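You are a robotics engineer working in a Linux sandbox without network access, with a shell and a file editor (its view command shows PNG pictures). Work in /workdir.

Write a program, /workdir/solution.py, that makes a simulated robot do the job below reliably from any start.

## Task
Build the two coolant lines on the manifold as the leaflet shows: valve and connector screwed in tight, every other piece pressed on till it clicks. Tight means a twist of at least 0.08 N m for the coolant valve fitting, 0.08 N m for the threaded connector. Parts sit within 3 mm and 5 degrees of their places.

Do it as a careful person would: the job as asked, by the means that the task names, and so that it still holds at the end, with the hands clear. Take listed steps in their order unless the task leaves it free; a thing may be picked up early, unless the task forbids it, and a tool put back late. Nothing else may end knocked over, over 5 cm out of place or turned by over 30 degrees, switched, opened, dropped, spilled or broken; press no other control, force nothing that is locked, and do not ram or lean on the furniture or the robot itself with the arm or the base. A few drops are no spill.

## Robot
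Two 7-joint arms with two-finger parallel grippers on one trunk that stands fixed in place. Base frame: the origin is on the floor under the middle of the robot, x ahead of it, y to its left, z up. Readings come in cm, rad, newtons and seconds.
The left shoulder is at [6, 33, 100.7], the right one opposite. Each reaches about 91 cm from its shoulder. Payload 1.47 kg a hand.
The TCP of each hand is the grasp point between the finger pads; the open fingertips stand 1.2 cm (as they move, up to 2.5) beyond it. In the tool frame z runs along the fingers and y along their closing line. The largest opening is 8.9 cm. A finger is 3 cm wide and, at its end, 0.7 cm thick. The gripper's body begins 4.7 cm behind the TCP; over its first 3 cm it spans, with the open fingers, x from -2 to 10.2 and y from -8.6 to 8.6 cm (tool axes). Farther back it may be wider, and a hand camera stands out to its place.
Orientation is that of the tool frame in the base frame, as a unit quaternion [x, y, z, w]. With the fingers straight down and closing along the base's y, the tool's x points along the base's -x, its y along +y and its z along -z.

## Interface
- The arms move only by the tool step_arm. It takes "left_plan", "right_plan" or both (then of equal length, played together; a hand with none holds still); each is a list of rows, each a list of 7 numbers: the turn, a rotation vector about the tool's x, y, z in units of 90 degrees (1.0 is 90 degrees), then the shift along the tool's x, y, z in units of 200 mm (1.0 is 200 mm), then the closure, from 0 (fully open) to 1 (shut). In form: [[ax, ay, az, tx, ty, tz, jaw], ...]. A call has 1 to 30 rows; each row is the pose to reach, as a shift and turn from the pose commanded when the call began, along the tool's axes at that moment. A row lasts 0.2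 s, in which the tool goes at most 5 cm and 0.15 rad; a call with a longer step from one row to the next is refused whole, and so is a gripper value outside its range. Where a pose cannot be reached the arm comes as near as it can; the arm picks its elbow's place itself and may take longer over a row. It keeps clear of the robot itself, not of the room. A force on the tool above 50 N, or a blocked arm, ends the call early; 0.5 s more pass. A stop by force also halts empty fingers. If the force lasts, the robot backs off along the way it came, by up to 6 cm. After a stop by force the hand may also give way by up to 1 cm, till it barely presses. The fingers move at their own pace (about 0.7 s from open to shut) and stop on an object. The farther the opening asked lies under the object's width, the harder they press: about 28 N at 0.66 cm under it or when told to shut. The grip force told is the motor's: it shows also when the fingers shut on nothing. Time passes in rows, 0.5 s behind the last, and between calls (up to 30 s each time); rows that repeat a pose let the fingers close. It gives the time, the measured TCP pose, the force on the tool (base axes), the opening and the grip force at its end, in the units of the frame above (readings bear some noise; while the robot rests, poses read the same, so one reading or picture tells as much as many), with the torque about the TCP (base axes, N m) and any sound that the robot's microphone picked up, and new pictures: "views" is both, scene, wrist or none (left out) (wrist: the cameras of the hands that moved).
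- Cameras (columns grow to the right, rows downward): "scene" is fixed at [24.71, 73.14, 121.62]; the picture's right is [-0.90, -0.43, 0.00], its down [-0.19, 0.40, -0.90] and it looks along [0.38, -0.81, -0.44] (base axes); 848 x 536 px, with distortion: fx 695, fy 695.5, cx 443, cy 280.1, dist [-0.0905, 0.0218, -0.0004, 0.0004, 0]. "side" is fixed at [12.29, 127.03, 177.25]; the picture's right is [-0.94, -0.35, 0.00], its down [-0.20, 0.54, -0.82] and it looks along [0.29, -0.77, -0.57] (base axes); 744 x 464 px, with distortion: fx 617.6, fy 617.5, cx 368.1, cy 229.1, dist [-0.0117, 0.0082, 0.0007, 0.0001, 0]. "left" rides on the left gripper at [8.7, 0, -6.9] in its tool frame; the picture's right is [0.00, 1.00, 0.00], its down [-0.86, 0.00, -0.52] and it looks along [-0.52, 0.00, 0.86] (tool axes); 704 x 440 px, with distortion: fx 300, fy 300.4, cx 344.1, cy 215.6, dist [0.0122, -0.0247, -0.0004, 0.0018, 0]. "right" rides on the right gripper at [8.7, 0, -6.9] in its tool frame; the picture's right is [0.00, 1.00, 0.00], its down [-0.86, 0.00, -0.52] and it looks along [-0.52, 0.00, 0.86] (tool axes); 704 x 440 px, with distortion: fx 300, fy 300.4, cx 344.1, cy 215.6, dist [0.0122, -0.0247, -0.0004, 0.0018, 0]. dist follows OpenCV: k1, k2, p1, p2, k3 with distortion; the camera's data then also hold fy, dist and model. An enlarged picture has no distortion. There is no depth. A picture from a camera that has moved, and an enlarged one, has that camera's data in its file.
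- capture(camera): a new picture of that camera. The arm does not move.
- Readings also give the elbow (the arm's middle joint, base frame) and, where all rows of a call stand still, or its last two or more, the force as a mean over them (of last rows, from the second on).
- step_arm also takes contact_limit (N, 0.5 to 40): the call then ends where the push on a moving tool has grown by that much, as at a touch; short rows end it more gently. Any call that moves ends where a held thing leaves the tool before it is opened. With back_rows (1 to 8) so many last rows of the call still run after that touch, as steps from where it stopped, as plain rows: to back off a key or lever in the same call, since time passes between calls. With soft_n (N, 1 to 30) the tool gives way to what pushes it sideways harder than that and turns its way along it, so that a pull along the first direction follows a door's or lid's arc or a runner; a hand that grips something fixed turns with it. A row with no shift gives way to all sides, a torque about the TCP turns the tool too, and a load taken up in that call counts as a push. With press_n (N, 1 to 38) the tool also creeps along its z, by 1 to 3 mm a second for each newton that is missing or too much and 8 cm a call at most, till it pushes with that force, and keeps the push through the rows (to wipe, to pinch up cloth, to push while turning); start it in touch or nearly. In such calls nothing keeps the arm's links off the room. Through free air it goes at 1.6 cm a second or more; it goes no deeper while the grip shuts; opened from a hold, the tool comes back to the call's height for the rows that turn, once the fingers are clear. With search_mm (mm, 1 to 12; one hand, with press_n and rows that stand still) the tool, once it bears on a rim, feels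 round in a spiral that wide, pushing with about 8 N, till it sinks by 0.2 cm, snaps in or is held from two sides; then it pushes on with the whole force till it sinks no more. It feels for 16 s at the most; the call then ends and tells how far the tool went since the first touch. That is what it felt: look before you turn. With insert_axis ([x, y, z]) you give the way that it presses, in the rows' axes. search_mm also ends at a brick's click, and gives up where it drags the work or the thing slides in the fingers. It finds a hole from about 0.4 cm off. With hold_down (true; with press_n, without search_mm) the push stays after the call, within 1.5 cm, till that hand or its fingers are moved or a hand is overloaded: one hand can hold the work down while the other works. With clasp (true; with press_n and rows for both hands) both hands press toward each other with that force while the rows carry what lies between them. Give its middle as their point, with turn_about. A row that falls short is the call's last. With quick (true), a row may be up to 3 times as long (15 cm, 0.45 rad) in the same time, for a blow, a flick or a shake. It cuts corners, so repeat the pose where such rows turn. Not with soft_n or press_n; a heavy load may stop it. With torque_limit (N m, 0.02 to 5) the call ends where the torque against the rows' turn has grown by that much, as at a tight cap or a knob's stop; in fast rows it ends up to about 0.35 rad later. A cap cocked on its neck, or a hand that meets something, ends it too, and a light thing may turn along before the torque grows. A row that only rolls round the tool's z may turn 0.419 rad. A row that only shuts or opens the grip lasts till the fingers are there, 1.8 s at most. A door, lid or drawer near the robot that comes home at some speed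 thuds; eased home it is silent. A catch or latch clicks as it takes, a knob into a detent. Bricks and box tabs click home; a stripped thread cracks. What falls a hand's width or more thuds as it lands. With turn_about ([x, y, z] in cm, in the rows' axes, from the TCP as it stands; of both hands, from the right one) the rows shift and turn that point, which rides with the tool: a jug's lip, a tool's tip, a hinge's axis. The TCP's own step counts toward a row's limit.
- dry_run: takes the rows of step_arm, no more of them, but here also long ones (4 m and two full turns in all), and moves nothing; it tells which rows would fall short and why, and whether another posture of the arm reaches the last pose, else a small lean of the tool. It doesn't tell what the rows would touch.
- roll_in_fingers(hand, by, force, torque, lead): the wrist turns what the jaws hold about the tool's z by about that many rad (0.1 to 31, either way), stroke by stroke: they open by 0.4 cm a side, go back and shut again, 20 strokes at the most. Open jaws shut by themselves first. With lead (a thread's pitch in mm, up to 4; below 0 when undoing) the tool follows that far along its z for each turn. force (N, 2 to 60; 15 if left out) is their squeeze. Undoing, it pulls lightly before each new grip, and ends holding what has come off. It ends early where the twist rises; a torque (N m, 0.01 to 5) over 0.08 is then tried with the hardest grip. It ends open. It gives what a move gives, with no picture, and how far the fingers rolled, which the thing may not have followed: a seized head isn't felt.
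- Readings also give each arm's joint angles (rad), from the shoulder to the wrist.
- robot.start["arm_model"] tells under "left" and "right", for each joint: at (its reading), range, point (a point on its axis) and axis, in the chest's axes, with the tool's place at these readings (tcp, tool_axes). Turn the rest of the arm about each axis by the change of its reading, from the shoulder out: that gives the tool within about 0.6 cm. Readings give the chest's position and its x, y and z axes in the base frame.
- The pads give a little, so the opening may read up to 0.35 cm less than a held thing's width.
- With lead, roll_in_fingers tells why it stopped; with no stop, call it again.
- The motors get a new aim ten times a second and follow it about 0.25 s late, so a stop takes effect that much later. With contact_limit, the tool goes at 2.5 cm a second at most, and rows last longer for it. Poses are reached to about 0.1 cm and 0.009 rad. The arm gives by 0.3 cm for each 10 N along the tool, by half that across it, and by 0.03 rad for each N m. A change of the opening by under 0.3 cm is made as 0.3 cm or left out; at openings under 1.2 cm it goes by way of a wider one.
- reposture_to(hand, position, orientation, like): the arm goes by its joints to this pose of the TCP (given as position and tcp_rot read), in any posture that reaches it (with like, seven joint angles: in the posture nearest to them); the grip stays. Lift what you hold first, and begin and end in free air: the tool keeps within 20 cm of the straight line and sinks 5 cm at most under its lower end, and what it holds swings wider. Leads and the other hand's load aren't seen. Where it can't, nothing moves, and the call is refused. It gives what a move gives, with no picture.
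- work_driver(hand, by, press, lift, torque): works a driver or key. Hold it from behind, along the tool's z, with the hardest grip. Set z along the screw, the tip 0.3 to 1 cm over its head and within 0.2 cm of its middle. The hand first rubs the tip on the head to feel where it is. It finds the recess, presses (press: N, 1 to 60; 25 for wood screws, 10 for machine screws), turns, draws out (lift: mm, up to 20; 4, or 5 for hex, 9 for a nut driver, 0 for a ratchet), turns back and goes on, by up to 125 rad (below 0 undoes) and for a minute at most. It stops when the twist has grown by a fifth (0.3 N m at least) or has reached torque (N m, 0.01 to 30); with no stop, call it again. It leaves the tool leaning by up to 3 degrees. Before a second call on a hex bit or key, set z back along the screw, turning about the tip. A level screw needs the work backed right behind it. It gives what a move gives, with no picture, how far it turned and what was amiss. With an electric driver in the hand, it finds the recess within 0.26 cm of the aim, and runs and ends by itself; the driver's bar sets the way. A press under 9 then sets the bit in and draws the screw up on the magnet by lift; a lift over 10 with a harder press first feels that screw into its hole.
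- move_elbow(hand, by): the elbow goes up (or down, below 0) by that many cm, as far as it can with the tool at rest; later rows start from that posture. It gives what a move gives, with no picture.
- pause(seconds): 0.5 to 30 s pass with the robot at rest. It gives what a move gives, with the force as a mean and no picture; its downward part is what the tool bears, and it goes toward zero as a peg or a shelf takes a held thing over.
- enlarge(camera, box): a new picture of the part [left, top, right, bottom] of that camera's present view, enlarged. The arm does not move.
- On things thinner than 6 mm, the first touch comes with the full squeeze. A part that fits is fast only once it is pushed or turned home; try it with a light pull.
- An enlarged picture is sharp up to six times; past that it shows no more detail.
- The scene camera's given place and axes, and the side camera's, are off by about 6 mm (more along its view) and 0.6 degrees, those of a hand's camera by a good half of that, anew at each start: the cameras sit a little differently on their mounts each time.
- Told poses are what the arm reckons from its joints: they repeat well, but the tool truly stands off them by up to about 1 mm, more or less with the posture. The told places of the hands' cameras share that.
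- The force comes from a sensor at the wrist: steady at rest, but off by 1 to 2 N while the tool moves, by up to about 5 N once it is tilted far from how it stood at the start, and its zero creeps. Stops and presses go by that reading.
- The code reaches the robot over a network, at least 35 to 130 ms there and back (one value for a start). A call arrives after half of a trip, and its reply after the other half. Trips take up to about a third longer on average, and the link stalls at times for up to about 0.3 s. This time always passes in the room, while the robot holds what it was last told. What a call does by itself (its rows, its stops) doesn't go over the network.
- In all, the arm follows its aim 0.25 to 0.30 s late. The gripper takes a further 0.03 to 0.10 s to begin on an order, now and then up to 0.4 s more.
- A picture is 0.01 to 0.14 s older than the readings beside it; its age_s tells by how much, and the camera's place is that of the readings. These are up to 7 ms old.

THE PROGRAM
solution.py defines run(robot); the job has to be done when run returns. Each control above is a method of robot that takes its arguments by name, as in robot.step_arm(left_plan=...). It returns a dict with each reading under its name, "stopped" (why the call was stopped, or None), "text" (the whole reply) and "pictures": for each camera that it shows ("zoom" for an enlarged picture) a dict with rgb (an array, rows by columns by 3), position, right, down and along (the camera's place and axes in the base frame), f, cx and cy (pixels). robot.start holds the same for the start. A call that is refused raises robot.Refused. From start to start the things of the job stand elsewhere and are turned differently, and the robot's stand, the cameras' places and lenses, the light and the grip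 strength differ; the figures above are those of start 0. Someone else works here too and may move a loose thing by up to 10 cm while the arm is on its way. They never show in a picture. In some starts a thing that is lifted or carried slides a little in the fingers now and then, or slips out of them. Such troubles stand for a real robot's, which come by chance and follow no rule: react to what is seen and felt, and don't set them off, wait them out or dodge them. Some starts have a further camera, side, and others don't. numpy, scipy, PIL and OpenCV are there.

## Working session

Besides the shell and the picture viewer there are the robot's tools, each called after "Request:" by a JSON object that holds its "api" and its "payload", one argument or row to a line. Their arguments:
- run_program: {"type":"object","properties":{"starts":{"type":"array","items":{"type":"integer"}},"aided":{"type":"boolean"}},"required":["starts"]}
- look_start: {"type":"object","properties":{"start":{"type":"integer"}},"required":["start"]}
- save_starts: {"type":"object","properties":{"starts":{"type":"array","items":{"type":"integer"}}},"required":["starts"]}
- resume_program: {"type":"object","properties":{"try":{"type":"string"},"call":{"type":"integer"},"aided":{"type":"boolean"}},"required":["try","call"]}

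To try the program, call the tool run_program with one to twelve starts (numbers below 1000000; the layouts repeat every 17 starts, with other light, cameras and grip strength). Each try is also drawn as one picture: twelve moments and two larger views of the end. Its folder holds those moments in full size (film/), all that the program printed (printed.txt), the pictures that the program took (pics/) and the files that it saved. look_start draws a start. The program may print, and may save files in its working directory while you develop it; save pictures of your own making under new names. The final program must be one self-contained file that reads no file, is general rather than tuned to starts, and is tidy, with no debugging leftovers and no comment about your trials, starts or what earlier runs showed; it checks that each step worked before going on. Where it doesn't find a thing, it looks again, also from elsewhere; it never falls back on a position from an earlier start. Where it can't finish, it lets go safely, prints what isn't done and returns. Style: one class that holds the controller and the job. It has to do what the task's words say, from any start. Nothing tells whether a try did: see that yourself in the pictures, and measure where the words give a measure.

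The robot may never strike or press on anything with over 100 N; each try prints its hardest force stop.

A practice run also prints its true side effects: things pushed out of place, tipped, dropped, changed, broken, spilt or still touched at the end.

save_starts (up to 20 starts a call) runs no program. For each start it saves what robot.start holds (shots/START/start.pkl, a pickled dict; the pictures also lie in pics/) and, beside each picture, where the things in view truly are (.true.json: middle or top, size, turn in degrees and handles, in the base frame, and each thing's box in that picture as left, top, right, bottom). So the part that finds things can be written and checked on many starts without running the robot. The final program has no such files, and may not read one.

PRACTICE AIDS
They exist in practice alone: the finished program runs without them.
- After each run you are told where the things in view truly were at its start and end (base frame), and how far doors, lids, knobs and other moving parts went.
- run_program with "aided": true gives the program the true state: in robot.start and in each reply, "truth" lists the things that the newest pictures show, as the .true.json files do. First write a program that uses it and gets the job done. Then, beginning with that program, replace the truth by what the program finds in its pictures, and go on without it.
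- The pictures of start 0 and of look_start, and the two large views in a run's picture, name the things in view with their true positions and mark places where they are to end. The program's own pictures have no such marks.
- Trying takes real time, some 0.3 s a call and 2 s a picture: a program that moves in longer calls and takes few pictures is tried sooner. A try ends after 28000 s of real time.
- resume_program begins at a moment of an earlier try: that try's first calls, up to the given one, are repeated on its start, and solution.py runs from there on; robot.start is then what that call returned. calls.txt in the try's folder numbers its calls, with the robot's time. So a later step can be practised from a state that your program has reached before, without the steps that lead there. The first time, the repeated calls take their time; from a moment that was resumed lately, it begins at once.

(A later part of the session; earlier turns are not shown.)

```bash
cd /workdir && sed -n 1,440p src/g_class.py
```

```text
# ---------------------------------------------------------------- the job

NO_LOAD = np.zeros((0, 3))
TIGHT_NM, TIGHTENING = 0.12, 0.26
GRIP_BEARS, HARDEST_PUSH, ARM_STIFFNESS = 19, 34, 20
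ATTEMPTS = 6


class Setback(Exception):
    """A step did not work out; the scene is looked at anew."""


class CoolantLines:
    def __init__(self, robot):
        self.robot = robot
        self.state = dict(robot.start)
        self.lens = {hand: robot.start["pictures"][hand] for hand in HANDS}
        self.arms = {hand: arm_geometry(robot.start, hand) for hand in HANDS}
        self.white = {hand: white_of(self.lens[hand]["rgb"]) for hand in HANDS}
        self.mount = {hand: np.zeros(7) for hand in HANDS}
        self.bench = {hand: pose() for hand in HANDS}
        self.opening = {hand: WIDEST for hand in HANDS}
        self.aim = {hand: self.told(hand) for hand in HANDS}
        self.idle = {hand: np.zeros(6) for hand in HANDS}
        self.resting = dict.fromkeys(HANDS)
        self.hands, self.active, self.ends, self.lane = [], None, None, None
        self.steps, self.loose, self.held = leaflet_steps(), [], None
        self.ground = unmapped_bench()
        self.terrain = make_terrain(self.ground)
        self.clicks, self.setbacks, self.random = 0, 0, np.random.default_rng(0)

    # ------------------------------------------------------------ readings and plain moves

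    def call(self, control, **arguments):
        try:
            reply = getattr(self.robot, control)(**arguments)
        except self.robot.Refused as refusal:
            raise Setback(f"{control} was refused: {refusal}") from refusal
        self.state.update(reply)
        self.clicks += any(word in line for line in reply["text"].splitlines() if "heard" in line for word in ("snap", "click"))
        return reply

    def told(self, hand):
        return pose(Rotation.from_quat(self.state[hand + "_tcp_rot"]).as_matrix(), self.state[hand + "_position"])

    def tool(self, hand):
        return inverse(self.bench[hand]) @ self.told(hand)

    def joints(self, hand):
        return np.array(self.state[hand + "_joint angles"])

    def width(self, hand):
        return self.state[hand + "_gripper_width"]

    def wrench(self, hand):
        """The force and the torque on the tool as read, in the bench's axes."""
        return (np.array([self.state[hand + "_ft_force"], self.state[hand + "_ft_torque"]]) @ self.bench[hand][:3, :3]).ravel()

    def borne(self, hand):
        """How much force and torque have changed since the hand was last free."""
        return self.wrench(hand) - self.idle[hand]

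    def shoulder(self, hand):
        return carry(inverse(self.bench[hand]), self.arms[hand].shoulder)

    def rows(self, hand, steps, **options):
        """Plays steps (a turn in rad and a shift in cm, in the tool's axes) with the present opening."""
        jaw = float(np.clip(1 - self.opening[hand] / WIDEST, 0, 1))
        plan = [[*map(float, np.asarray(step) / ([np.pi / 2] * 3 + [20] * 3)), jaw] for step in steps]
        reply = self.call("step_arm", **{hand + "_plan": plan}, **options)
        self.aim[hand] = self.aim[hand] @ pose(rot(steps[-1][:3]), steps[-1][3:])
        if reply["stopped"] or "press_n" in options:
            self.aim[hand] = self.told(hand)
        return reply

    def grip(self, hand, opening):
        self.opening[hand] = opening
        self.rows(hand, np.zeros((2, 6)))

    def glide(self, hand, goal, stride=1.5, swing=0.12, **options):
        """Moves the tool straight to a pose, and tells whether something stopped it."""
        way = inverse(self.aim[hand]) @ self.bench[hand] @ goal
        turn, shift = rot_vector(way[:3, :3]), way[:3, 3]
        count = int(np.clip(np.ceil(max(length(shift) / stride, length(turn) / swing)), 1, 29))
        shares = [*np.arange(1, count + 1) / count, 1]
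        return self.rows(hand, np.outer(shares, [*turn, *shift]), **options)["stopped"]

    def move_freely(self, hand, goal, stride=1.5):
        """Moves the tool straight to a pose where nothing should be in its way."""
        for _ in range(2):
            stopped = self.glide(hand, goal, stride, contact_limit=8)
            self.aim[hand], miss = self.told(hand), apart(self.tool(hand), goal)[0]
            if stopped or miss < 0.13:
                break
        if stopped or miss > 0.5:
            raise Setback("the hand was held up on its way")
        self.idle[hand] = self.wrench(hand)

    def relax(self, hand):
        """Gives way to what pushes on the tool, till little of that is left."""
        self.glide(hand, self.tool(hand), 0.4)
        for _ in range(4):
            force = self.borne(hand)[:3]
            if length(force) < 3:
                break
            self.glide(hand, shifted(inverse(self.bench[hand]) @ self.aim[hand], force / ARM_STIFFNESS), 0.2)
        self.aim[hand] = self.told(hand)

    def twist(self, hand, angle, **options):
        """Turns the tool about the upright through its TCP, and tells whether something stopped it."""
        aim = inverse(self.bench[hand]) @ self.aim[hand]
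        return self.glide(hand, turned(aim, rot_z(angle), aim[:3, 3]), **options)

    def feel_in(self, hand, force, reach):
        """Presses down, feeling round for the hole under what the hand holds."""
        self.rows(hand, np.zeros((3, 6)), press_n=force, search_mm=reach, insert_axis=(-self.tool(hand)[2, :3]).tolist())
        self.relax(hand)

    def push(self, hand, force):
        """Pushes straight down from a light touch till there is a click or this force; tells whether there was.

        The arm gives under the load, also sideways, so its aim is led on by what it has given.
        """
        start, clicks = self.tool(hand), self.clicks
        aim, borne = inverse(self.bench[hand]) @ self.aim[hand], 0.0
        while self.clicks == clicks and borne < force and start[2, 3] - min(aim[2, 3] + 2.5, self.tool(hand)[2, 3]) < 1.0:
            aim = shifted(aim, (start - self.tool(hand))[:3, 3] * [1, 1, 0] - np.clip((force - borne) / 20, 0.12, 0.4) * Z)
            if self.glide(hand, aim, 0.1):
                break
            borne = self.borne(hand)[2]
        self.relax(hand)
        return self.clicks > clicks or borne >= force

    def view(self, hand, picture):
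        return make_view(picture, self.white[hand], self.mount[hand], self.width(hand), self.bench[hand])

    def look(self, hand, box):
        return self.view(hand, self.call("enlarge", camera=hand, box=[int(v) for v in box])["pictures"]["zoom"])

    def look_at(self, hand, target, radius):
        """An enlarged view of what lies around a target."""
        lens = self.lens[hand]
        size = np.array(lens["rgb"].shape[1::-1])
        seen = carry(inverse(self.tool(hand) @ CAMERA), target)
        half = np.minimum(lens["f"] * radius / max(seen[2], 1) * np.array([1.3, 1]), size / 2)
        middle = np.clip([lens["cx"], lens["cy"]] + lens["f"] * seen[:2] / max(seen[2], 1), half, size - half)
        return self.look(hand, (*(middle - half), *(middle + half)))

    # ------------------------------------------------------------ postures and routes

    def arm_places(self, hand, joints):
        """The tool's pose and the centres of balls that cover the arm, in the bench frame."""
        tools, balls = forward(self.arms[hand], joints)
        to_bench = inverse(self.bench[hand])
        return to_bench @ tools, carry(to_bench, balls)

    def set_lane(self, trust):
        """The arms stay within the bench's ends, where walls may stand, or at least no farther out than they are."""
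        own = np.concatenate([[self.shoulder(hand)[1], *self.arm_places(hand, self.joints(hand))[1][:, 1]] for hand in HANDS])
        right, left = trust * self.ends + [9.5, -9.5]
        self.lane = min(right, own.min() - 1.5), max(left, own.max() + 1.5)
        self.resting = dict.fromkeys(HANDS)
        self.resting = {hand: self.rest_posture(hand) for hand in HANDS}

    def arm_room(self, hand, joints, terrain=None):
        """The room to spare between an arm and the bench, its ends and the robot's trunk.

        With a terrain to plan on, the other arm is taken to be at rest; else things count as they are now.
        """
        tools, balls = self.arm_places(hand, joints)
        own = carry(self.bench[hand], balls)
        mine = np.concatenate([balls, carry(tools, HAND_BALLS)], -2)
        gaps_to = [mine[..., 1] - self.lane[0], self.lane[1] - mine[..., 1],
                   np.maximum(own[..., 0] - PLATFORM_FRONT, own[..., 2] - PLATFORM_TOP - 2) - ARM_RADIUS,
                   length(own[..., 5:, :2] - self.arms[hand].shoulder[:2]) - 17]
        other = HANDS[hand == "left"]
        other_joints = self.resting[other] if terrain else self.joints(other)
        if other_joints is not None:
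            their_tool, theirs = self.arm_places(other, other_joints)
            theirs = np.vstack([theirs, carry(their_tool, HAND_BALLS)])
            gaps_to.append(length(mine[..., None, :] - theirs).min(-1) - 2 * ARM_RADIUS - 3)
        return np.minimum(headroom((terrain or self.terrain).arm, balls) - ARM_RADIUS, np.concatenate(gaps_to, -1).min(-1))

    def posture(self, hand, tool, near=None, terrain=None):
        """The easiest clear posture for a tool pose and its cost, or None; only such as an arm takes by itself."""
        joints = postures(self.arms[hand], self.bench[hand] @ tool)
        cost = strain(self.arms[hand], joints)
        if near is not None:
            cost = cost + 0.15 * length(joints - near)
        order = np.argsort(cost)[:60]
        order = order[~np.tril(length(joints[order, None] - joints[order]) < 1.2, -1).any(1)]
        order = order[self.arm_room(hand, joints[order], terrain) > 0] if len(order) else order
        return Record(joints=joints[order[0]], cost=cost[order[0]]) if len(order) else None

    def load(self, hand):
        holds = self.held and self.held.hand == hand
        return carry(self.held.pose, self.held.part.shape.points[::9]) if holds else NO_LOAD

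    def hand_room(self, hand, tools):
        """How far the hand and its load pass over everything."""
        fingers, body = hand_points(round(self.width(hand), 1))
        return headroom(self.terrain.passing, carry(tools, np.vstack([fingers[::5], body, self.load(hand)])))

    def route(self, hand, begin, end):
        """Postures from one toward another that keep clear of everything, as low and straight as may be."""
        arm, ends = self.arms[hand], np.array([begin, end])
        tools = self.arm_places(hand, ends)[0]
        first, last = tools[:, :3, 3]
        arm_room, hand_room = min(-1, self.arm_room(hand, ends).min() - 0.5), min(1.5, self.hand_room(hand, tools).min() - 0.3)
        straight, swung = (first + last) / 2, self.arm_places(hand, (begin + end) / 2)[0][:3, 3]
        for rise, middle in product((0, 3, 6, 10, 15, 21), (straight, swung, (-9, *straight[1:]))):
            corners = np.array([first, first, middle, last, last])
            if self.held:
                corners[2, 0] = max(corners[2, 0], -5)
            corners[1:4, 2] = np.maximum(corners[1:4, 2], max(first[2], last[2]) + rise if rise else 0)
            shares = np.array([0, 0, 0.5, 1, 1])
            effort = np.cumsum([0, *(length(np.diff(corners, axis=0)) / 3 + np.diff(shares) * abs(end - begin).max() / 0.12)])
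            at = np.linspace(0, effort[-1], int(effort[-1]) + 3)
            places, shares = np.stack([np.interp(at, effort, column) for column in corners.T], -1), np.interp(at, effort, shares)
            turns = self.arm_places(hand, begin + shares[:, None] * (end - begin))[0][:, :3, :3]
            if self.hand_room(hand, pose(turns, places)).min() > hand_room - 1:
                way = in_strides(arm, homing(arm, begin, end, carry(self.bench[hand], places), shares))[1:]
                taken = self.arm_places(hand, way)[0]
                if (max(apart(taken[-1], tools[1])) < 0.03 and self.hand_room(hand, taken).min() > hand_room
                        and self.arm_room(hand, way).min() > arm_room):
                    return way
        return None

    def waypoints(self, hand, joints):
        """Postures by way of which an arm may get to one that it cannot go to directly."""
        halfway = self.arm_places(hand, (self.joints(hand) + joints) / 2)[0]
        tools = [self.above(hand, tool, least) for tool, least in ((self.tool(hand), 0), (halfway, 0), (halfway, 8))]
        for pitch, ahead, beside in product((0.5, 0.0, 1.0), (-9, 2), (0.5, 0.0, 0.9)):
            tools.append(pose(rot_y(-pitch) @ TOOL_DOWN, (ahead, beside * self.shoulder(hand)[1], 27)))
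        return (found.joints for found in (self.posture(hand, tool, joints) for tool in tools) if found)

    def way_to(self, hand, joints):
        """A route to a posture, or else to a waypoint from which there is one; with its goal."""
        def arrives(way):
            return way is not None and abs(way[-1] - joints)[:4].max() < 1.2

        way = self.route(hand, self.joints(hand), joints)
        if arrives(way):
            return way, joints
        for via in self.waypoints(hand, joints):
            way = self.route(hand, self.joints(hand), via)
            begin = None if way is None else self.swivel(hand, way[-1], via)[1]
            if way is not None and abs(begin - self.joints(hand)).max() > 0.1 and arrives(self.route(hand, begin, joints)):
                return way, via
        raise Setback("no clear way for the arm")

    def travel(self, hand, joints):
        """Takes the arm to a posture through free air."""
        for _ in range(6):
            way, goal = self.way_to(hand, joints)
            if self.go_along(hand, way):
                self.bring_elbow(hand, goal)
                if goal is joints and (abs(self.joints(hand) - joints)[4:].max() < 1.5):
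                    return
        raise Setback("the arm does not take the posture")

    def go_along(self, hand, way):
        """Leads the tool as these postures would, and tells whether the arm has kept to them to the end."""
        for piece in np.array_split(way, len(way) // 13 + 1):
            tools = forward(self.arms[hand], piece)[0]
            steps = inverse(self.aim[hand]) @ tools
            reply = self.rows(hand, np.hstack([rot_vector(steps[:, :3, :3]), steps[:, :3, 3]]))
            distance, angle = apart(self.told(hand), tools[-1])
            self.aim[hand] = self.told(hand) if distance > 0.25 or angle > 0.03 else self.aim[hand]
            if reply["stopped"] or distance > 1 or angle > 0.1:
                raise Setback(f"the arm did not get through: {reply['stopped'] or 'it fell short'}")
            if abs(self.joints(hand) - piece[-1]).max() > 0.25:
                return False
        return True

    def swivel(self, hand, joints, goal):
        """How far the elbow can be raised, with the tool at rest, toward where a goal has it; and the posture then."""
        arm = self.arms[hand]
        way = steer(arm, np.linspace(joints, goal, 8), forward(arm, joints)[0][None])
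        heights = forward(arm, way)[1][:, 0, 2]
        end = heights.argmax() or -1
        clear = self.arm_room(hand, way).min() > min(-1.5, self.arm_room(hand, joints) - 0.5)
        return (heights[end] - heights[0], way[end]) if clear and abs(heights[end] - heights[0]) > 0.6 else (0.0, joints)

    def bring_elbow(self, hand, goal):
        lift = self.swivel(hand, self.joints(hand), goal)[0]
        if lift:
            self.call("move_elbow", hand=hand, by=float(lift))

    def above(self, hand, tool, least):
        """A tool pose raised till hand and load pass over everything."""
        return shifted(tool, max(least, 1.8 - self.hand_room(hand, tool)) * Z)

    def hover(self, hand, tool, near, least):
        found = self.posture(hand, self.above(hand, tool, least), near) or self.posture(hand, self.above(hand, tool, 2.0), near)
        if found is None:
            raise Setback("the arm cannot get above the place")
        self.travel(hand, found.joints)

    def rise(self, hand, least):
        self.move_freely(hand, self.above(hand, self.tool(hand), least))

    def rest_posture(self, hand):
        """A posture out of the other arm's way: before the own shoulder, with the hand's camera turned outward."""
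        shoulder, plans = self.arms[hand].shoulder, []
        side = np.sign(shoulder[1])
        for ahead, outward, spin in product((36, 41), (8, 4, 0, -5, -10), (1.5, 0.8, 0)):
            place = shoulder[0] + ahead, shoulder[1] + side * outward, self.bench[hand][2, 3] + 33
            found = self.posture(hand, inverse(self.bench[hand]) @ pose(rot_z(side * spin) @ TOOL_DOWN, place), terrain=self.terrain)
            if found:
                room = min(4, self.arm_room(hand, found.joints, self.terrain))
                plans.append((0.5 * found.cost + 0.1 * (ahead - outward) - 0.5 * spin - 0.3 * room, found.joints))
        return min(plans, key=lambda plan: plan[0])[1] if plans else self.joints(hand)

    def rest(self, hand):
        if max(apart(self.told(hand), forward(self.arms[hand], self.resting[hand])[0])) > 0.5:
            self.travel(hand, self.resting[hand])

    def use(self, hand):
        if self.active != hand:
            self.rest(HANDS[hand == "left"])
            self.active = hand

    # ------------------------------------------------------------ looking

    def vantages(self, hand, target, distance):
        """Postures from which the hand's camera sees a target clear of the fingers."""
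        self.use(hand)
        self.grip(hand, WIDEST)
        outward = target - self.shoulder(hand)
        found = []
        for heading, pitch, spin in product((np.arctan2(outward[1], outward[0]), 0.0, 0.7, -0.7),
                                            np.radians([0, 20, 40, 60, 80]), np.radians(np.arange(0, 360, 45))):
            turn = rot_z(heading) @ rot_y(-pitch) @ TOOL_DOWN @ rot_z(spin)
            sight = turn @ CAMERA[:3, :3] @ unit([0, -0.25, 1])
            tool = pose(turn, target - distance * sight - turn @ CAMERA[:3, 3])
            spot = self.posture(hand, tool, self.joints(hand)) if sight[2] < -0.45 and self.hand_room(hand, tool) > 1.5 else None
            if spot:
                hidden = headroom(self.terrain.fingers[2], target - np.arange(3, distance, 0.3)[:, None] * sight) < 0
                found.append(Record(joints=spot.joints, cost=spot.cost + 2 * hidden, sight=sight, turn=turn))
        return found

    def go_to_vantage(self, hand, spots, dislike):
        """Takes the camera to the best of these vantages that the arm can get to."""
        for spot in sorted(spots, key=lambda spot: spot.cost + dislike(spot))[:8]:
            if self.route(hand, self.joints(hand), spot.joints) is not None:
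                self.travel(hand, spot.joints)
                return spot
        raise Setback("no place to look from")

    def close_views(self, hand, target, radius, steepness, toward=None):
        """Two near views of a target from different sides, looking down about this steeply and about this way."""
        def dislike(spot):
            return 4 * abs(spot.sight[2] + steepness) + (0 if toward is None else 4 * (1 - unit(spot.sight[:2]) @ toward[:2]))

        spots = []
        for distance in (14, 18, 23, 28):
            spots += self.vantages(hand, target, distance) if len(spots) < 40 else []
        first = self.go_to_vantage(hand, spots, dislike)
        views = [self.look_at(hand, target, radius)]
        self.go_to_vantage(hand, spots, lambda spot: dislike(spot) + 0.2 * length(spot.joints - first.joints)
                           + 5 * max(0, 1.0 - angle_between(spot.sight, first.sight)))
        return views + [self.look_at(hand, target, radius)]

    def nearest_hand(self, point):
        return min(self.hands, key=lambda hand: length(point - self.shoulder(hand)) - 4 * (hand == self.active))

    def find_bench(self):
        """Finds the manifold in the hands' first views, else in views with the hands turned."""
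        views = [self.view(hand, self.lens[hand]) for hand in HANDS]
        for swing in (0.5, -1.0, 0.5, None):
            bench, score = find_manifold(views)
            if score > 0.4:
                break
            if swing is None:
                raise Setback("the manifold is not to be seen")
            for hand in HANDS:
                self.glide(hand, turned(self.tool(hand), rot_z(swing), self.tool(hand)[:3, 3]), contact_limit=8)
                views.append(self.view(hand, self.call("capture", camera=hand)["pictures"][hand]))
        self.bench, self.ends = {hand: bench for hand in HANDS}, bench_ends(views, bench)
        self.set_lane(0.88)

    def calibrate_hand(self, hand):
        """Measures the bench frame, as this arm reckons it, and its camera's mount from views of the manifold."""
        target = BLOCK_TOP / 2 * Z
        spots = self.vantages(hand, target, 17) + self.vantages(hand, target, 25)
        seen, views = [], []

        def sameness(spot):
            return -2.5 * min((0.5 * length(rot_vector(spot.turn @ old.turn.T)) + 2 * angle_between(spot.sight, old.sight)
                               for old in seen), default=-2 * spot.sight[2])

        while len(views) < 13:
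            seen.append(self.go_to_vantage(hand, spots, sameness))
            views.append(self.look_at(hand, target, 9))
            if len(views) in (7, 10, 13):
                bench, mount, marks = calibrate(views, find_manifold(views, pose())[0])
                if marks >= 16:
                    self.bench[hand], self.mount[hand] = self.bench[hand] @ bench, mount
                    self.hands.append(hand)
                    return
        print(f"The {hand} camera could not be calibrated.")

    def built(self):
        return [step.part for step in self.steps if step.part]

    def terrain_with(self, parts):
        return make_terrain(with_parts(self.ground, parts))

    def remap(self):
        self.terrain = self.terrain_with(self.loose + self.built())

    def survey(self, distance=30.0):
        """Looks over the whole bench: finds the loose parts and maps all else."""
        stations = [((-3, beside, 0), (0, 0, -1)) for beside in (-29, 0, 29)]
        stations += [((7, beside, 0), (0, 0, -1)) for beside in (-16, 16)]
        stations += [((3, beside, 0), (0.6, 0.01 * beside, -1)) for beside in (-35, -11, 11, 33)]
        first = self.nearest_hand(self.tool(self.active)[:3, 3]) == "left"
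        views, (height, width) = [], self.lens["left"]["rgb"].shape[:2]
        for target, sight in sorted(stations, key=lambda station: station[0][1], reverse=first):
            hand = self.nearest_hand(target)
            try:
                self.go_to_vantage(hand, self.vantages(hand, np.array(target, float), distance),
                                   lambda spot: 5 * angle_between(spot.sight, sight) + 1.5 * (1 + spot.turn[1, 1]))
            except Setback:
                continue
            views += [self.look(hand, (left * width, 0, (left + 0.57) * width, 0.68 * height)) for left in (0, 0.43)]
        if len(views) < 6:
            raise Setback("the bench cannot be looked over")
        self.ends = np.sort([*self.ends, *bench_ends(views, pose())])[[0, -1]]
        front, back = free_depth(views)
        wanted = [step.shape for step in self.steps if not step.part]
        self.loose = find_parts(views, (BACK > front - 2) & (BACK < back + 1) & (BESIDE < 48), wanted, self.built())
        self.ground = map_ground(views, front, back, self.loose + self.built())
        self.remap()
        self.set_lane(1.0)

    def inspect(self, part, views):
        """Fits a loose part and its neighbours to near views."""
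        everything = self.loose + self.built()
```

```bash
cd /workdir && sed -n 440,900p src/g_class.py
```

```text
        everything = self.loose + self.built()
        for near in sorted(self.loose, key=lambda other: length(other.frame[:3, 3] - part.frame[:3, 3])):
            if length(carry(near.frame, near.shape.middle) - carry(part.frame, part.shape.middle)) < 7:
                trial = Record(shape=near.shape, frame=near.frame)
                if refine(trial, views, [other for other in everything if other is not near]) > 0.42:
                    near.frame = trial.frame
                elif near is part:
                    raise Setback(f"the {part.shape.name} is not where it was")
        self.remap()

    # ------------------------------------------------------------ planning

    def approach(self, hand, tool, terrain, near=None):
        """The posture for a tool pose that the arm can also come down to from over everything, or None."""
        found = self.posture(hand, tool, near, terrain)
        rise = max(5.5, 2.0 - headroom(terrain.passing, carry(tool, np.vstack(hand_points(3.0)))))
        return found if found and self.posture(hand, shifted(tool, rise * Z), terrain=terrain) else None

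    def best_pinch(self, part, others, hands, for_fitting, sequel):
        """The best way for one of the hands to take a part that also allows what is to follow, or None.

        The sequel gives the worth of what follows, or None, from a hand, the part's pose in it and the width.
        """
        terrain = self.terrain_with(others)
        options = pinches(part, terrain, for_fitting)
        for option in options:
            option.merit += 0.15 * min(self.setbacks, 3) * self.random.normal()
        plans, settled, worth = [], set(), {}
        for option in sorted(options, key=lambda option: -option.merit):
            held, attitude = inverse(option.tool) @ part.frame, np.round(option.tool[:3, :3], 2).tobytes()
            for hand in hands if attitude not in settled else ():
                key = hand, *np.round(8 * held[:3, 2]), *np.round(4 * held[:3, 3])
                if key not in worth:
                    worth[key] = sequel(hand, held, option.width)
                if worth[key] is not None:
                    settled.add(attitude)
                    found = self.approach(hand, option.tool, terrain)
                    if found:
                        plans.append(Record(**vars(option), hand=hand, joints=found.joints, held=held, fitting=for_fitting,
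                                            value=option.merit + worth[key] - 0.4 * found.cost + 0.2 * (hand == self.active)))
            if len(plans) > 24:
                break
        return max(plans, key=lambda plan: plan.value, default=None)

    def best_tool(self, hand, tools, terrain, near=None):
        """Of tool poses with their merit, the best one that the arm reaches, or None."""
        plans = []
        outward = unit((tools[0][0][:3, 3] - self.shoulder(hand)) * [1, 1, 0]) if tools else None
        for tool, merit in sorted(tools, key=lambda entry: -entry[1] - entry[0][:3, 2] @ outward):
            found = self.approach(hand, tool, terrain, near) if len(plans) < 5 else None
            if found:
                plans.append(Record(tool=tool, joints=found.joints, value=merit - 0.4 * found.cost))
        return max(plans, key=lambda plan: plan.value, default=None)

    def fitting_pinch(self, part, step, hands):
        """The best way to take a part from where it lies straight to its place, with the earlier steps done."""
        earlier = self.steps[:self.steps.index(step)]
        others = [other for other in self.loose if other is not part and self.step_of(other) not in earlier]
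        others += [before.part or before for before in earlier]
        terrain = self.terrain_with(others)

        def sequel(hand, held, width):
            plan = self.best_tool(hand, upright_tools(step, held, width, terrain), terrain)
            return plan and plan.value

        return self.best_pinch(part, others, hands, True, sequel)

    def step_of(self, part):
        """The last step that may still need this part."""
        return [step for step in self.steps if step.shape is part.shape and not step.part][-1]

    def lies_ready(self, part):
        """Whether the fingers get a good hold of a part where it lies, in a way that fits its step."""
        plan = self.fitting_pinch(part, self.step_of(part), self.hands)
        return plan is not None and plan.merit > (1.0 if part.shape is FLAT_NOZZLE else 2.0)

    def places_for(self, part):
        """Free spots, each as a list of poses for a part: first where it would lie ready, then anywhere else."""
        heights = with_parts(self.ground, [other for other in self.loose if other is not part] + self.built())
        here, around, spare = part.frame, spread(heights, 0.8), []
        for spot in free_spots(heights, part.shape)[:8]:
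            ready, free = [], []
            for heading in np.radians([0, 180, 90, 270, 45, 135, 225, 315]):
                part.frame = laid_down(part.shape, spot, heading, pose(rot(np.pi / 2 * X)))
                if headroom(around, carry(part.frame, part.shape.skin)) > -0.1 and max(apart(part.frame, here)) > 0.7:
                    (ready if self.lies_ready(part) else free).append((spot, heading))
            part.frame = here
            spare += [free] * (len(free) > 0 and length(spot - carry(here, part.shape.middle)) > 5)
            if ready:
                yield ready
        yield from spare

    def laying_tools(self, shape, places, held, width, terrain):
        """Tool poses that lay a held part down at these places, each with its merit."""
        tools = []
        for rank, (spot, heading) in enumerate(places):
            tool = laid_down(shape, spot, heading, held) @ inverse(held)
            drop = max(0, TIP_GAP - headroom(terrain.fingers[2], carry(tool, finger_sweep(round(width, 1)))))
            if drop < 0.5 and headroom(terrain.hand, carry(tool, hand_points(round(width + 1, 1))[1])) > 0.6:
                tools.append((shifted(tool, drop * Z), -0.1 * rank - 2 * drop))
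        return tools

    def moving_pinch(self, part, places, hands):
        """The best way to take a part to one of these places."""
        others = [other for other in self.loose if other is not part] + self.built()
        terrain = self.terrain_with(others)

        def sequel(hand, held, width):
            plan = self.best_tool(hand, self.laying_tools(part.shape, places, held, width, terrain), terrain)
            return plan and plan.value

        return self.best_pinch(part, others, hands, False, sequel)

    def ease(self, part, others):
        """The merit of the best way to pick a part up at all, among these others and what is built."""
        plan = self.best_pinch(part, others + self.built(), self.hands, False, lambda *_: 0.0)
        return plan.merit if plan else -np.inf

    # ------------------------------------------------------------ handling

    def take(self, part, planner):
        """Looks closely at a loose part and picks it up as the planner (given the hands to choose from) says."""
        plan = planner(self.hands)
        if plan is None:
            return False
        hand, middle = plan.hand, carry(part.frame, part.shape.middle)
        views = self.close_views(hand, middle, 7.0, 0.87)
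        self.inspect(part, views)
        plan = planner([hand])
        if plan is None:
            return False
        self.hover(hand, plan.tool, plan.joints, 5.5)
        views.append(self.look_at(hand, middle, 7.0))
        if coverage(part.shape, part.frame, views[-1]) < 0.7:
            raise Setback(f"the {part.shape.name} has been moved")
        self.grip(hand, plan.opening)
        self.move_freely(hand, shifted(plan.tool, -2.2 * plan.down))
        shallow = plan.depth < 0.3
        if shallow:
            self.move_freely(hand, shifted(plan.tool, -0.5 * plan.down), 0.5)
        touched = self.glide(hand, shifted(plan.tool, 0.35 * shallow * plan.down), 0.06 if shallow else 0.25, contact_limit=3)
        miss = (self.tool(hand) - plan.tool)[:3, 3]
        if touched:
            self.glide(hand, shifted(self.tool(hand), -0.02 * plan.down))
        if -miss @ plan.down > max(0.2, plan.depth - 0.3):
            raise Setback(f"the fingers met something beside the {part.shape.name}")
        self.grip(hand, 0.0)
        if not -0.5 - 0.8 * (part.shape is VALVE) < self.width(hand) - plan.width < 0.3 + 0.8 * (part.shape is VALVE):
            raise Setback(f"the fingers did not close on the {part.shape.name}")
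        slid = (self.tool(hand) - plan.tool)[:3, 3] @ plan.tool[:3, :3] * [1, 0, 1]
        self.held = Record(hand=hand, part=part, pose=shifted(plan.held, -slid), width=self.width(hand))
        if part.shape is VALVE and plan.fitting:
            self.held.pose[1, 3] = np.sign(self.held.pose[1, 1]) * (self.held.width / 2 - 1.08)
        self.loose.remove(part)
        self.remap()
        self.move_freely(hand, shifted(self.tool(hand), -1.5 * plan.down), 0.5)
        self.rise(hand, 3.5)
        self.check_hold()
        return True

    def check_hold(self):
        """Makes sure that the part is still in the fingers, and sees how it sits there."""
        hand, shape = self.held.hand, self.held.part.shape
        if abs(self.width(hand) - self.held.width) > 0.5:
            raise Setback(f"the {shape.name} slipped out of the fingers")
        tool = self.tool(hand)
        frame = tool @ self.held.pose
        view = self.look_at(hand, carry(frame, shape.middle), shape.radius + 1.2)
        firm = np.array([0.7, 0.7 if shape is VALVE else 3.0, 0.7, 2.5, 2.5, 2.5])[:, None] * np.kron(np.eye(2), tool[:3, :3].T)
        alike = [other for other in self.loose + self.built() if other.shape.colour == shape.colour]
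        for spreads in ((0.6, 0.4, 0.3, 0.2), (0.15, 0.1, 0.07, 0.07, 0.05)):
            frame = fit(shape, frame, evidence(shape, frame, [view], alike, 2 * spreads[0]), spreads, firm)
        if coverage(shape, frame, view) < 0.35:
            raise Setback(f"the {shape.name} is not seen in the fingers")
        ends = np.outer([0, shape.height], Z)
        if length(carry(frame, ends) - carry(tool @ self.held.pose, ends)).max() > 0.25:
            self.held.pose = inverse(tool) @ frame

    def release(self):
        """Opens the fingers, and tells where the part is left."""
        hand, part = self.held.hand, self.held.part
        part.frame, self.held = self.tool(hand) @ self.held.pose, None
        self.grip(hand, min(WIDEST, self.width(hand) + 0.15 + 2 * PLAY))
        return part

    def lay_down(self, places):
        hand = self.held.hand
        tools = self.laying_tools(self.held.part.shape, places, self.held.pose, self.held.width, self.terrain)
        plan = self.best_tool(hand, tools, self.terrain, self.joints(hand))
        if plan is None:
            raise Setback(f"no place to lay the {self.held.part.shape.name} down")
        self.hover(hand, plan.tool, plan.joints, 4.0)
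        self.move_freely(hand, shifted(plan.tool, 1.2 * Z))
        self.glide(hand, shifted(plan.tool, -0.1 * Z), 0.15, contact_limit=2.5)
        self.loose.append(self.release())
        self.remap()
        self.rise(hand, 4.0)

    def move_aside(self, part):
        """Moves a part to a better place, and tells whether the fingers could get at it."""
        if self.ease(part, [other for other in self.loose if other is not part]) > -np.inf:
            for places in self.places_for(part):
                if self.take(part, lambda hands: self.moving_pinch(part, places, hands)):
                    self.lay_down(places)
                    return True
        return False

    def uncover(self, part):
        """Moves away the neighbour that most hinders the fingers, and tells whether one could be moved."""
        others = [other for other in self.loose if other is not part]
        near = sorted((other for other in others if length(other.frame[:3, 3] - part.frame[:3, 3]) < 11),
                      key=lambda other: length(other.frame[:3, 3] - part.frame[:3, 3]))
        if not near or self.ease(part, []) <= self.ease(part, others):
            return False
        near.sort(key=lambda gone: -self.ease(part, [other for other in others if other is not gone]))
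        return any(self.move_aside(other) for other in near)

    def make_way(self, step):
        """Moves away the parts that would be hard to get at once this step's part stands."""
        for part in sorted(self.loose, key=lambda part: -length(part.frame[:2, 3])):
            if length(part.frame[:2, 3] - step.frame[:2, 3]) < 17 and self.step_of(part) is not step and not self.lies_ready(part):
                if self.ease(part, [step]) < min(self.ease(part, []) - 0.1, 3.0):
                    self.move_aside(part) or self.uncover(part) and self.move_aside(part)

    def fetch(self, step):
        for _ in range(6):
            parts = [part for part in self.loose if part.shape is step.shape]
            if not parts:
                raise Setback(f"the {step.shape.name} is not to be found")
            parts.sort(key=lambda part: length(part.frame[:2, 3]))
            if any(self.take(part, lambda hands: self.fitting_pinch(part, step, hands)) for part in parts):
                return
            if not any(remedy(part) for remedy in (self.move_aside, self.uncover) for part in parts):
                break
        raise Setback(f"the fingers cannot get at the {step.shape.name}")

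    def set_on(self, step):
        """Stands the held part in its port or on its ball; one that goes on a ball is pressed as hard as the grip bears."""
        hand, name = self.held.hand, step.shape.name
        plan = self.best_tool(hand, upright_tools(step, self.held.pose, self.held.width, self.terrain), self.terrain, self.joints(hand))
        if plan is None:
            raise Setback(f"the {name} is not held in a way that fits")
        foot = plan.tool @ self.held.pose
        self.hover(hand, plan.tool, plan.joints, 3.0)
        self.move_freely(hand, shifted(plan.tool, 2.5 * Z))
        self.check_hold()
        options = [tool for tool, _ in upright_tools(step, self.held.pose, self.held.width, self.terrain)]
        goal = min(options, key=lambda tool: length(rot_vector(tool[:3, :3] @ plan.tool[:3, :3].T)), default=None)
        if goal is None or length(rot_vector(goal[:3, :3] @ plan.tool[:3, :3].T)) > 0.6:
            raise Setback(f"the {name} has slid in the fingers")
        self.move_freely(hand, shifted(goal, 1.8 * Z), 0.5)
        self.move_freely(hand, shifted(goal, 1.3 * Z), 0.25)
        clicks = self.clicks
        self.glide(hand, shifted(goal, -0.25 * Z), 0.1, contact_limit=4)

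        def height():
            return (self.tool(hand) @ self.held.pose - foot)[2, 3] - SEATED * bool(step.below)

        first = height()
        if first > 0.22:
            self.feel_in(hand, 8, 4)
        if height() > 0.42 + 0.1 * (first - height() > 0.3):
            raise Setback(f"the {name} did not find its place")
        if step.below and self.clicks == clicks:
            self.push(hand, GRIP_BEARS)
        step.part, step.done = self.release(), self.clicks > clicks
        step.part.frame[:3, 3] = foot[:3, 3]
        self.remap()
        self.rise(hand, 2.0)

    def reach_down(self, place, turns, opening, twist=0.0):
        """Brings a hand above a place, fingertips down, in one of these headings; it may have to twist from there."""
        plans = []
        for hand, turn in product(self.hands, turns):
            tool = pose(rot_z(turn) @ TOOL_DOWN, place + fingertip(opening) * Z)
            found = [self.posture(hand, turned(tool, rot_z(share * twist), place), terrain=self.terrain) for share in (0, 0.5, 1)]
            if all(found) and abs(found[0].joints - found[2].joints).max() < abs(twist) + 0.8:
                plans.append((sum(f.cost for f in found) / 3 + 0.1 * length(found[0].joints - self.joints(hand))
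                              - 0.5 * (hand == self.active), hand, tool, found[0].joints))
        if not plans:
            raise Setback("no arm reaches the place from above")
        _, hand, tool, joints = min(plans, key=lambda plan: plan[0])
        self.use(hand)
        self.hover(hand, tool, joints, 3.0)
        self.grip(hand, opening)
        return hand, tool

    def pinch_top(self, step, twist=0.0, by_body=False):
        """Takes a fitting that stands in its port from above: by its ball, or the valve by its body beside the handle."""
        height, width, turns = step.shape.height - 1.25, 1.45, np.radians(np.arange(0, 360, 30))
        if by_body:
            height, width, turns = 2.4, 2.15, yaw_of(step.part.frame) + np.radians([90, 270])
        hand, tool = self.reach_down(step.part.frame[:3, 3] + height * Z, turns, width + 1.35, twist)
        self.move_freely(hand, shifted(tool, (step.shape.height - height + 0.25) * Z))
        self.move_freely(hand, tool, 0.3)
        self.grip(hand, 0.0)
        if abs(self.width(hand) - width) > 0.25:
            raise Setback(f"the fingers did not close on the {step.shape.name}")
        return hand, tool

    def turn_in_port(self, step, twist):
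        """Lifts a fitting just off its thread, turns it and sets it down again."""
        hand, tool = self.pinch_top(step, twist)
        self.glide(hand, shifted(tool, 0.27 * Z), 0.1)
        self.twist(hand, twist)
        self.glide(hand, shifted(self.tool(hand), -0.5 * Z), 0.08, contact_limit=4)
        self.let_go_of_top(hand)
        step.part.frame = step.part.frame @ pose(rot_z(twist))

    def let_go_of_top(self, hand):
        self.relax(hand)
        self.grip(hand, self.width(hand) + 1.35)
        self.rise(hand, 2.0)

    def screw_in(self, step):
        """Starts a fitting's thread under a light push, and runs it in till a little of it is left."""
        hand, tool = self.pinch_top(step, -0.8)
        self.glide(hand, shifted(tool, -0.3 * Z), 0.1)
        self.twist(hand, -0.8)
        self.glide(hand, self.tool(hand))
        self.call("roll_in_fingers", hand=hand, by=THREAD_TURNS * 2 * np.pi - 1.3, force=15, torque=0.06, lead=THREAD_PITCH_MM)
        self.aim[hand], step.part.frame[2, 3] = self.told(hand), step.frame[2, 3]
        self.let_go_of_top(hand)

    def tighten(self, step):
        """Turns a fitting on in small steps till it resists enough, and tells whether it did."""
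        hand, twists = self.pinch_top(step, -1.9)[0], [0.0, 0.0]
        while len(twists) < 22 and np.mean(twists[-2:]) < TIGHT_NM:
            self.twist(hand, -0.1 if max(twists[-2:]) < 0.05 else -0.04)
            twists.append(self.borne(hand)[5])
        self.let_go_of_top(hand)
        return np.mean(twists[-2:]) >= TIGHT_NM

    def turn_valve_on(self, step, angle):
        """Turns the tight valve further by its body, which bears more twist than its ball."""
        hand = self.pinch_top(step, -angle, by_body=True)[0]
        self.twist(hand, -angle, swing=0.03)
        self.let_go_of_top(hand)
        step.part.frame = step.part.frame @ pose(rot_z(-angle))

    def press_on(self, step):
        """Presses a part that sits on its ball down with the fingertips, till it clicks."""
        top = step.frame[:3, 3] + step.shape.height * Z
        turns = np.radians([0, 180] if step.shape.wide else np.arange(0, 360, 30))
        hand, tool = self.reach_down(top, turns, 3.3 if step.shape is BRANCH else 0.0)
        self.move_freely(hand, shifted(tool, 0.8 * Z))
        self.glide(hand, shifted(tool, -0.3 * Z), 0.1, contact_limit=3)
        step.done = self.push(hand, HARDEST_PUSH)
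        self.glide(hand, shifted(tool, 1.5 * Z))
        self.rise(hand, 1.0)

    def examine(self, step):
        """Looks at a step's place, notes how its part stands there, and tells how far that is from finished."""
        middle, facing = carry(step.frame, step.shape.middle), step.part.frame[:3, 1] if step.shape is VALVE else None
        views = self.close_views(self.nearest_hand(middle), middle, step.shape.radius + 2.5, 0.55, facing)
        part, others = Record(shape=step.shape, frame=step.part.frame), [part for part in self.built() if part is not step.part]
        score = refine(part, views, others + self.loose, 0.4)
        offset = (part.frame - step.frame)[:3, 3]
        turn = step.frame[:3, :3].T @ part.frame[:3, :3]
        found = Record(score=score, aside=length(offset[:2]), high=offset[2], tilt=angle_between(turn[:, 2], Z),
                       twist=yaw_of(turn))
        if score < 0.3 or found.aside > 0.4 or found.high > 0.75 or found.tilt > 0.25:
            step.part, step.done = None, False
            raise Setback(f"the {step.shape.name} does not stand in its place")
        step.part.frame = step.frame @ pose(rot_z(found.twist), max(found.high, 0) * Z)
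        self.remap()
        return found

    def fasten(self, step):
        """Screws a fitting tight. Its thread takes whole turns, so the valve's handle is first set as it is to end."""
        found = self.examine(step)
        if found.high > 0.25:
            for _ in range(5 if step.shape is VALVE else 0):
                if abs(found.twist - TIGHTENING) > 0.06:
                    self.turn_in_port(step, np.clip(TIGHTENING - found.twist, -2, 2))
                    found = self.examine(step)
            self.screw_in(step)
        step.done = any(self.tighten(step) for _ in range(4))
        for _ in range(2 if step.done and step.shape is VALVE else 0):
            short = self.examine(step).twist
            if not 0.035 < short < 0.5:
                break
            self.turn_valve_on(step, short)

    def carry_out(self, step):
        if step.part is None:
            self.make_way(step)
            self.fetch(step)
            self.set_on(step)
        if not step.done and step.below:
            self.examine(step)
            self.press_on(step)
        elif not step.done:
            self.fasten(step)
        if self.examine(step).high > 0.25 or not step.done:
            step.done = False
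            raise Setback(f"the {step.shape.name} is not home")

    def clear_hand(self):
        """Lays down what is still held, and gets the hand clear of things."""
        hand = self.active
        if self.held and self.width(hand) > 0.5:
            self.glide(hand, self.above(hand, self.tool(hand), 1.0), contact_limit=15)
            spots = free_spots(with_parts(self.ground, self.loose + self.built()), self.held.part.shape)
            self.lay_down(list(product(spots[:4], np.radians(np.arange(0, 360, 45)))))
        self.held = None
        if self.opening[hand] == 0:
            self.grip(hand, self.width(hand) + 2 * PLAY)
        self.glide(hand, self.above(hand, self.tool(hand), 1.0), contact_limit=15)

    def recover(self):
        self.clear_hand()
        self.survey(30.0 - 3 * (self.setbacks % 3))

    def persist(self, action, remedy):
        """Does something, again after a remedy each time it does not work out, and tells whether it did."""
        for self.setbacks in range(ATTEMPTS):
            try:
                if self.setbacks:
                    remedy()
                action()
                return True
            except Setback as setback:
                print(f"Setback: {setback}.")
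        return False

    def prepare(self):
        if self.ends is None:
            self.find_bench()
        for hand in sorted(HANDS, key=lambda hand: -length(self.shoulder(hand))):
            if hand not in self.hands and length(self.shoulder(hand)[:2]) < 78:
                self.calibrate_hand(hand)
        if not self.hands:
            raise Setback("no camera could be calibrated")
        self.set_lane(1.0)
        self.survey()

    def build(self):
        return all(self.persist(lambda: self.carry_out(step), self.recover) for step in self.steps if not step.done)

    def withdraw(self):
        if self.held or self.opening[self.active] == 0:
            self.clear_hand()
        for hand in HANDS:
            self.rest(hand)

    def run(self):
        built = self.persist(self.prepare, lambda: self.active and self.clear_hand()) and self.build()
        if self.active:
            self.persist(self.withdraw, self.clear_hand)
        undone = [step.shape.name for step in self.steps if not step.done]
        print("Both coolant lines are built." if built else "Not done: " + ", ".join(undone))


def run(robot):
    CoolantLines(robot).run()
```

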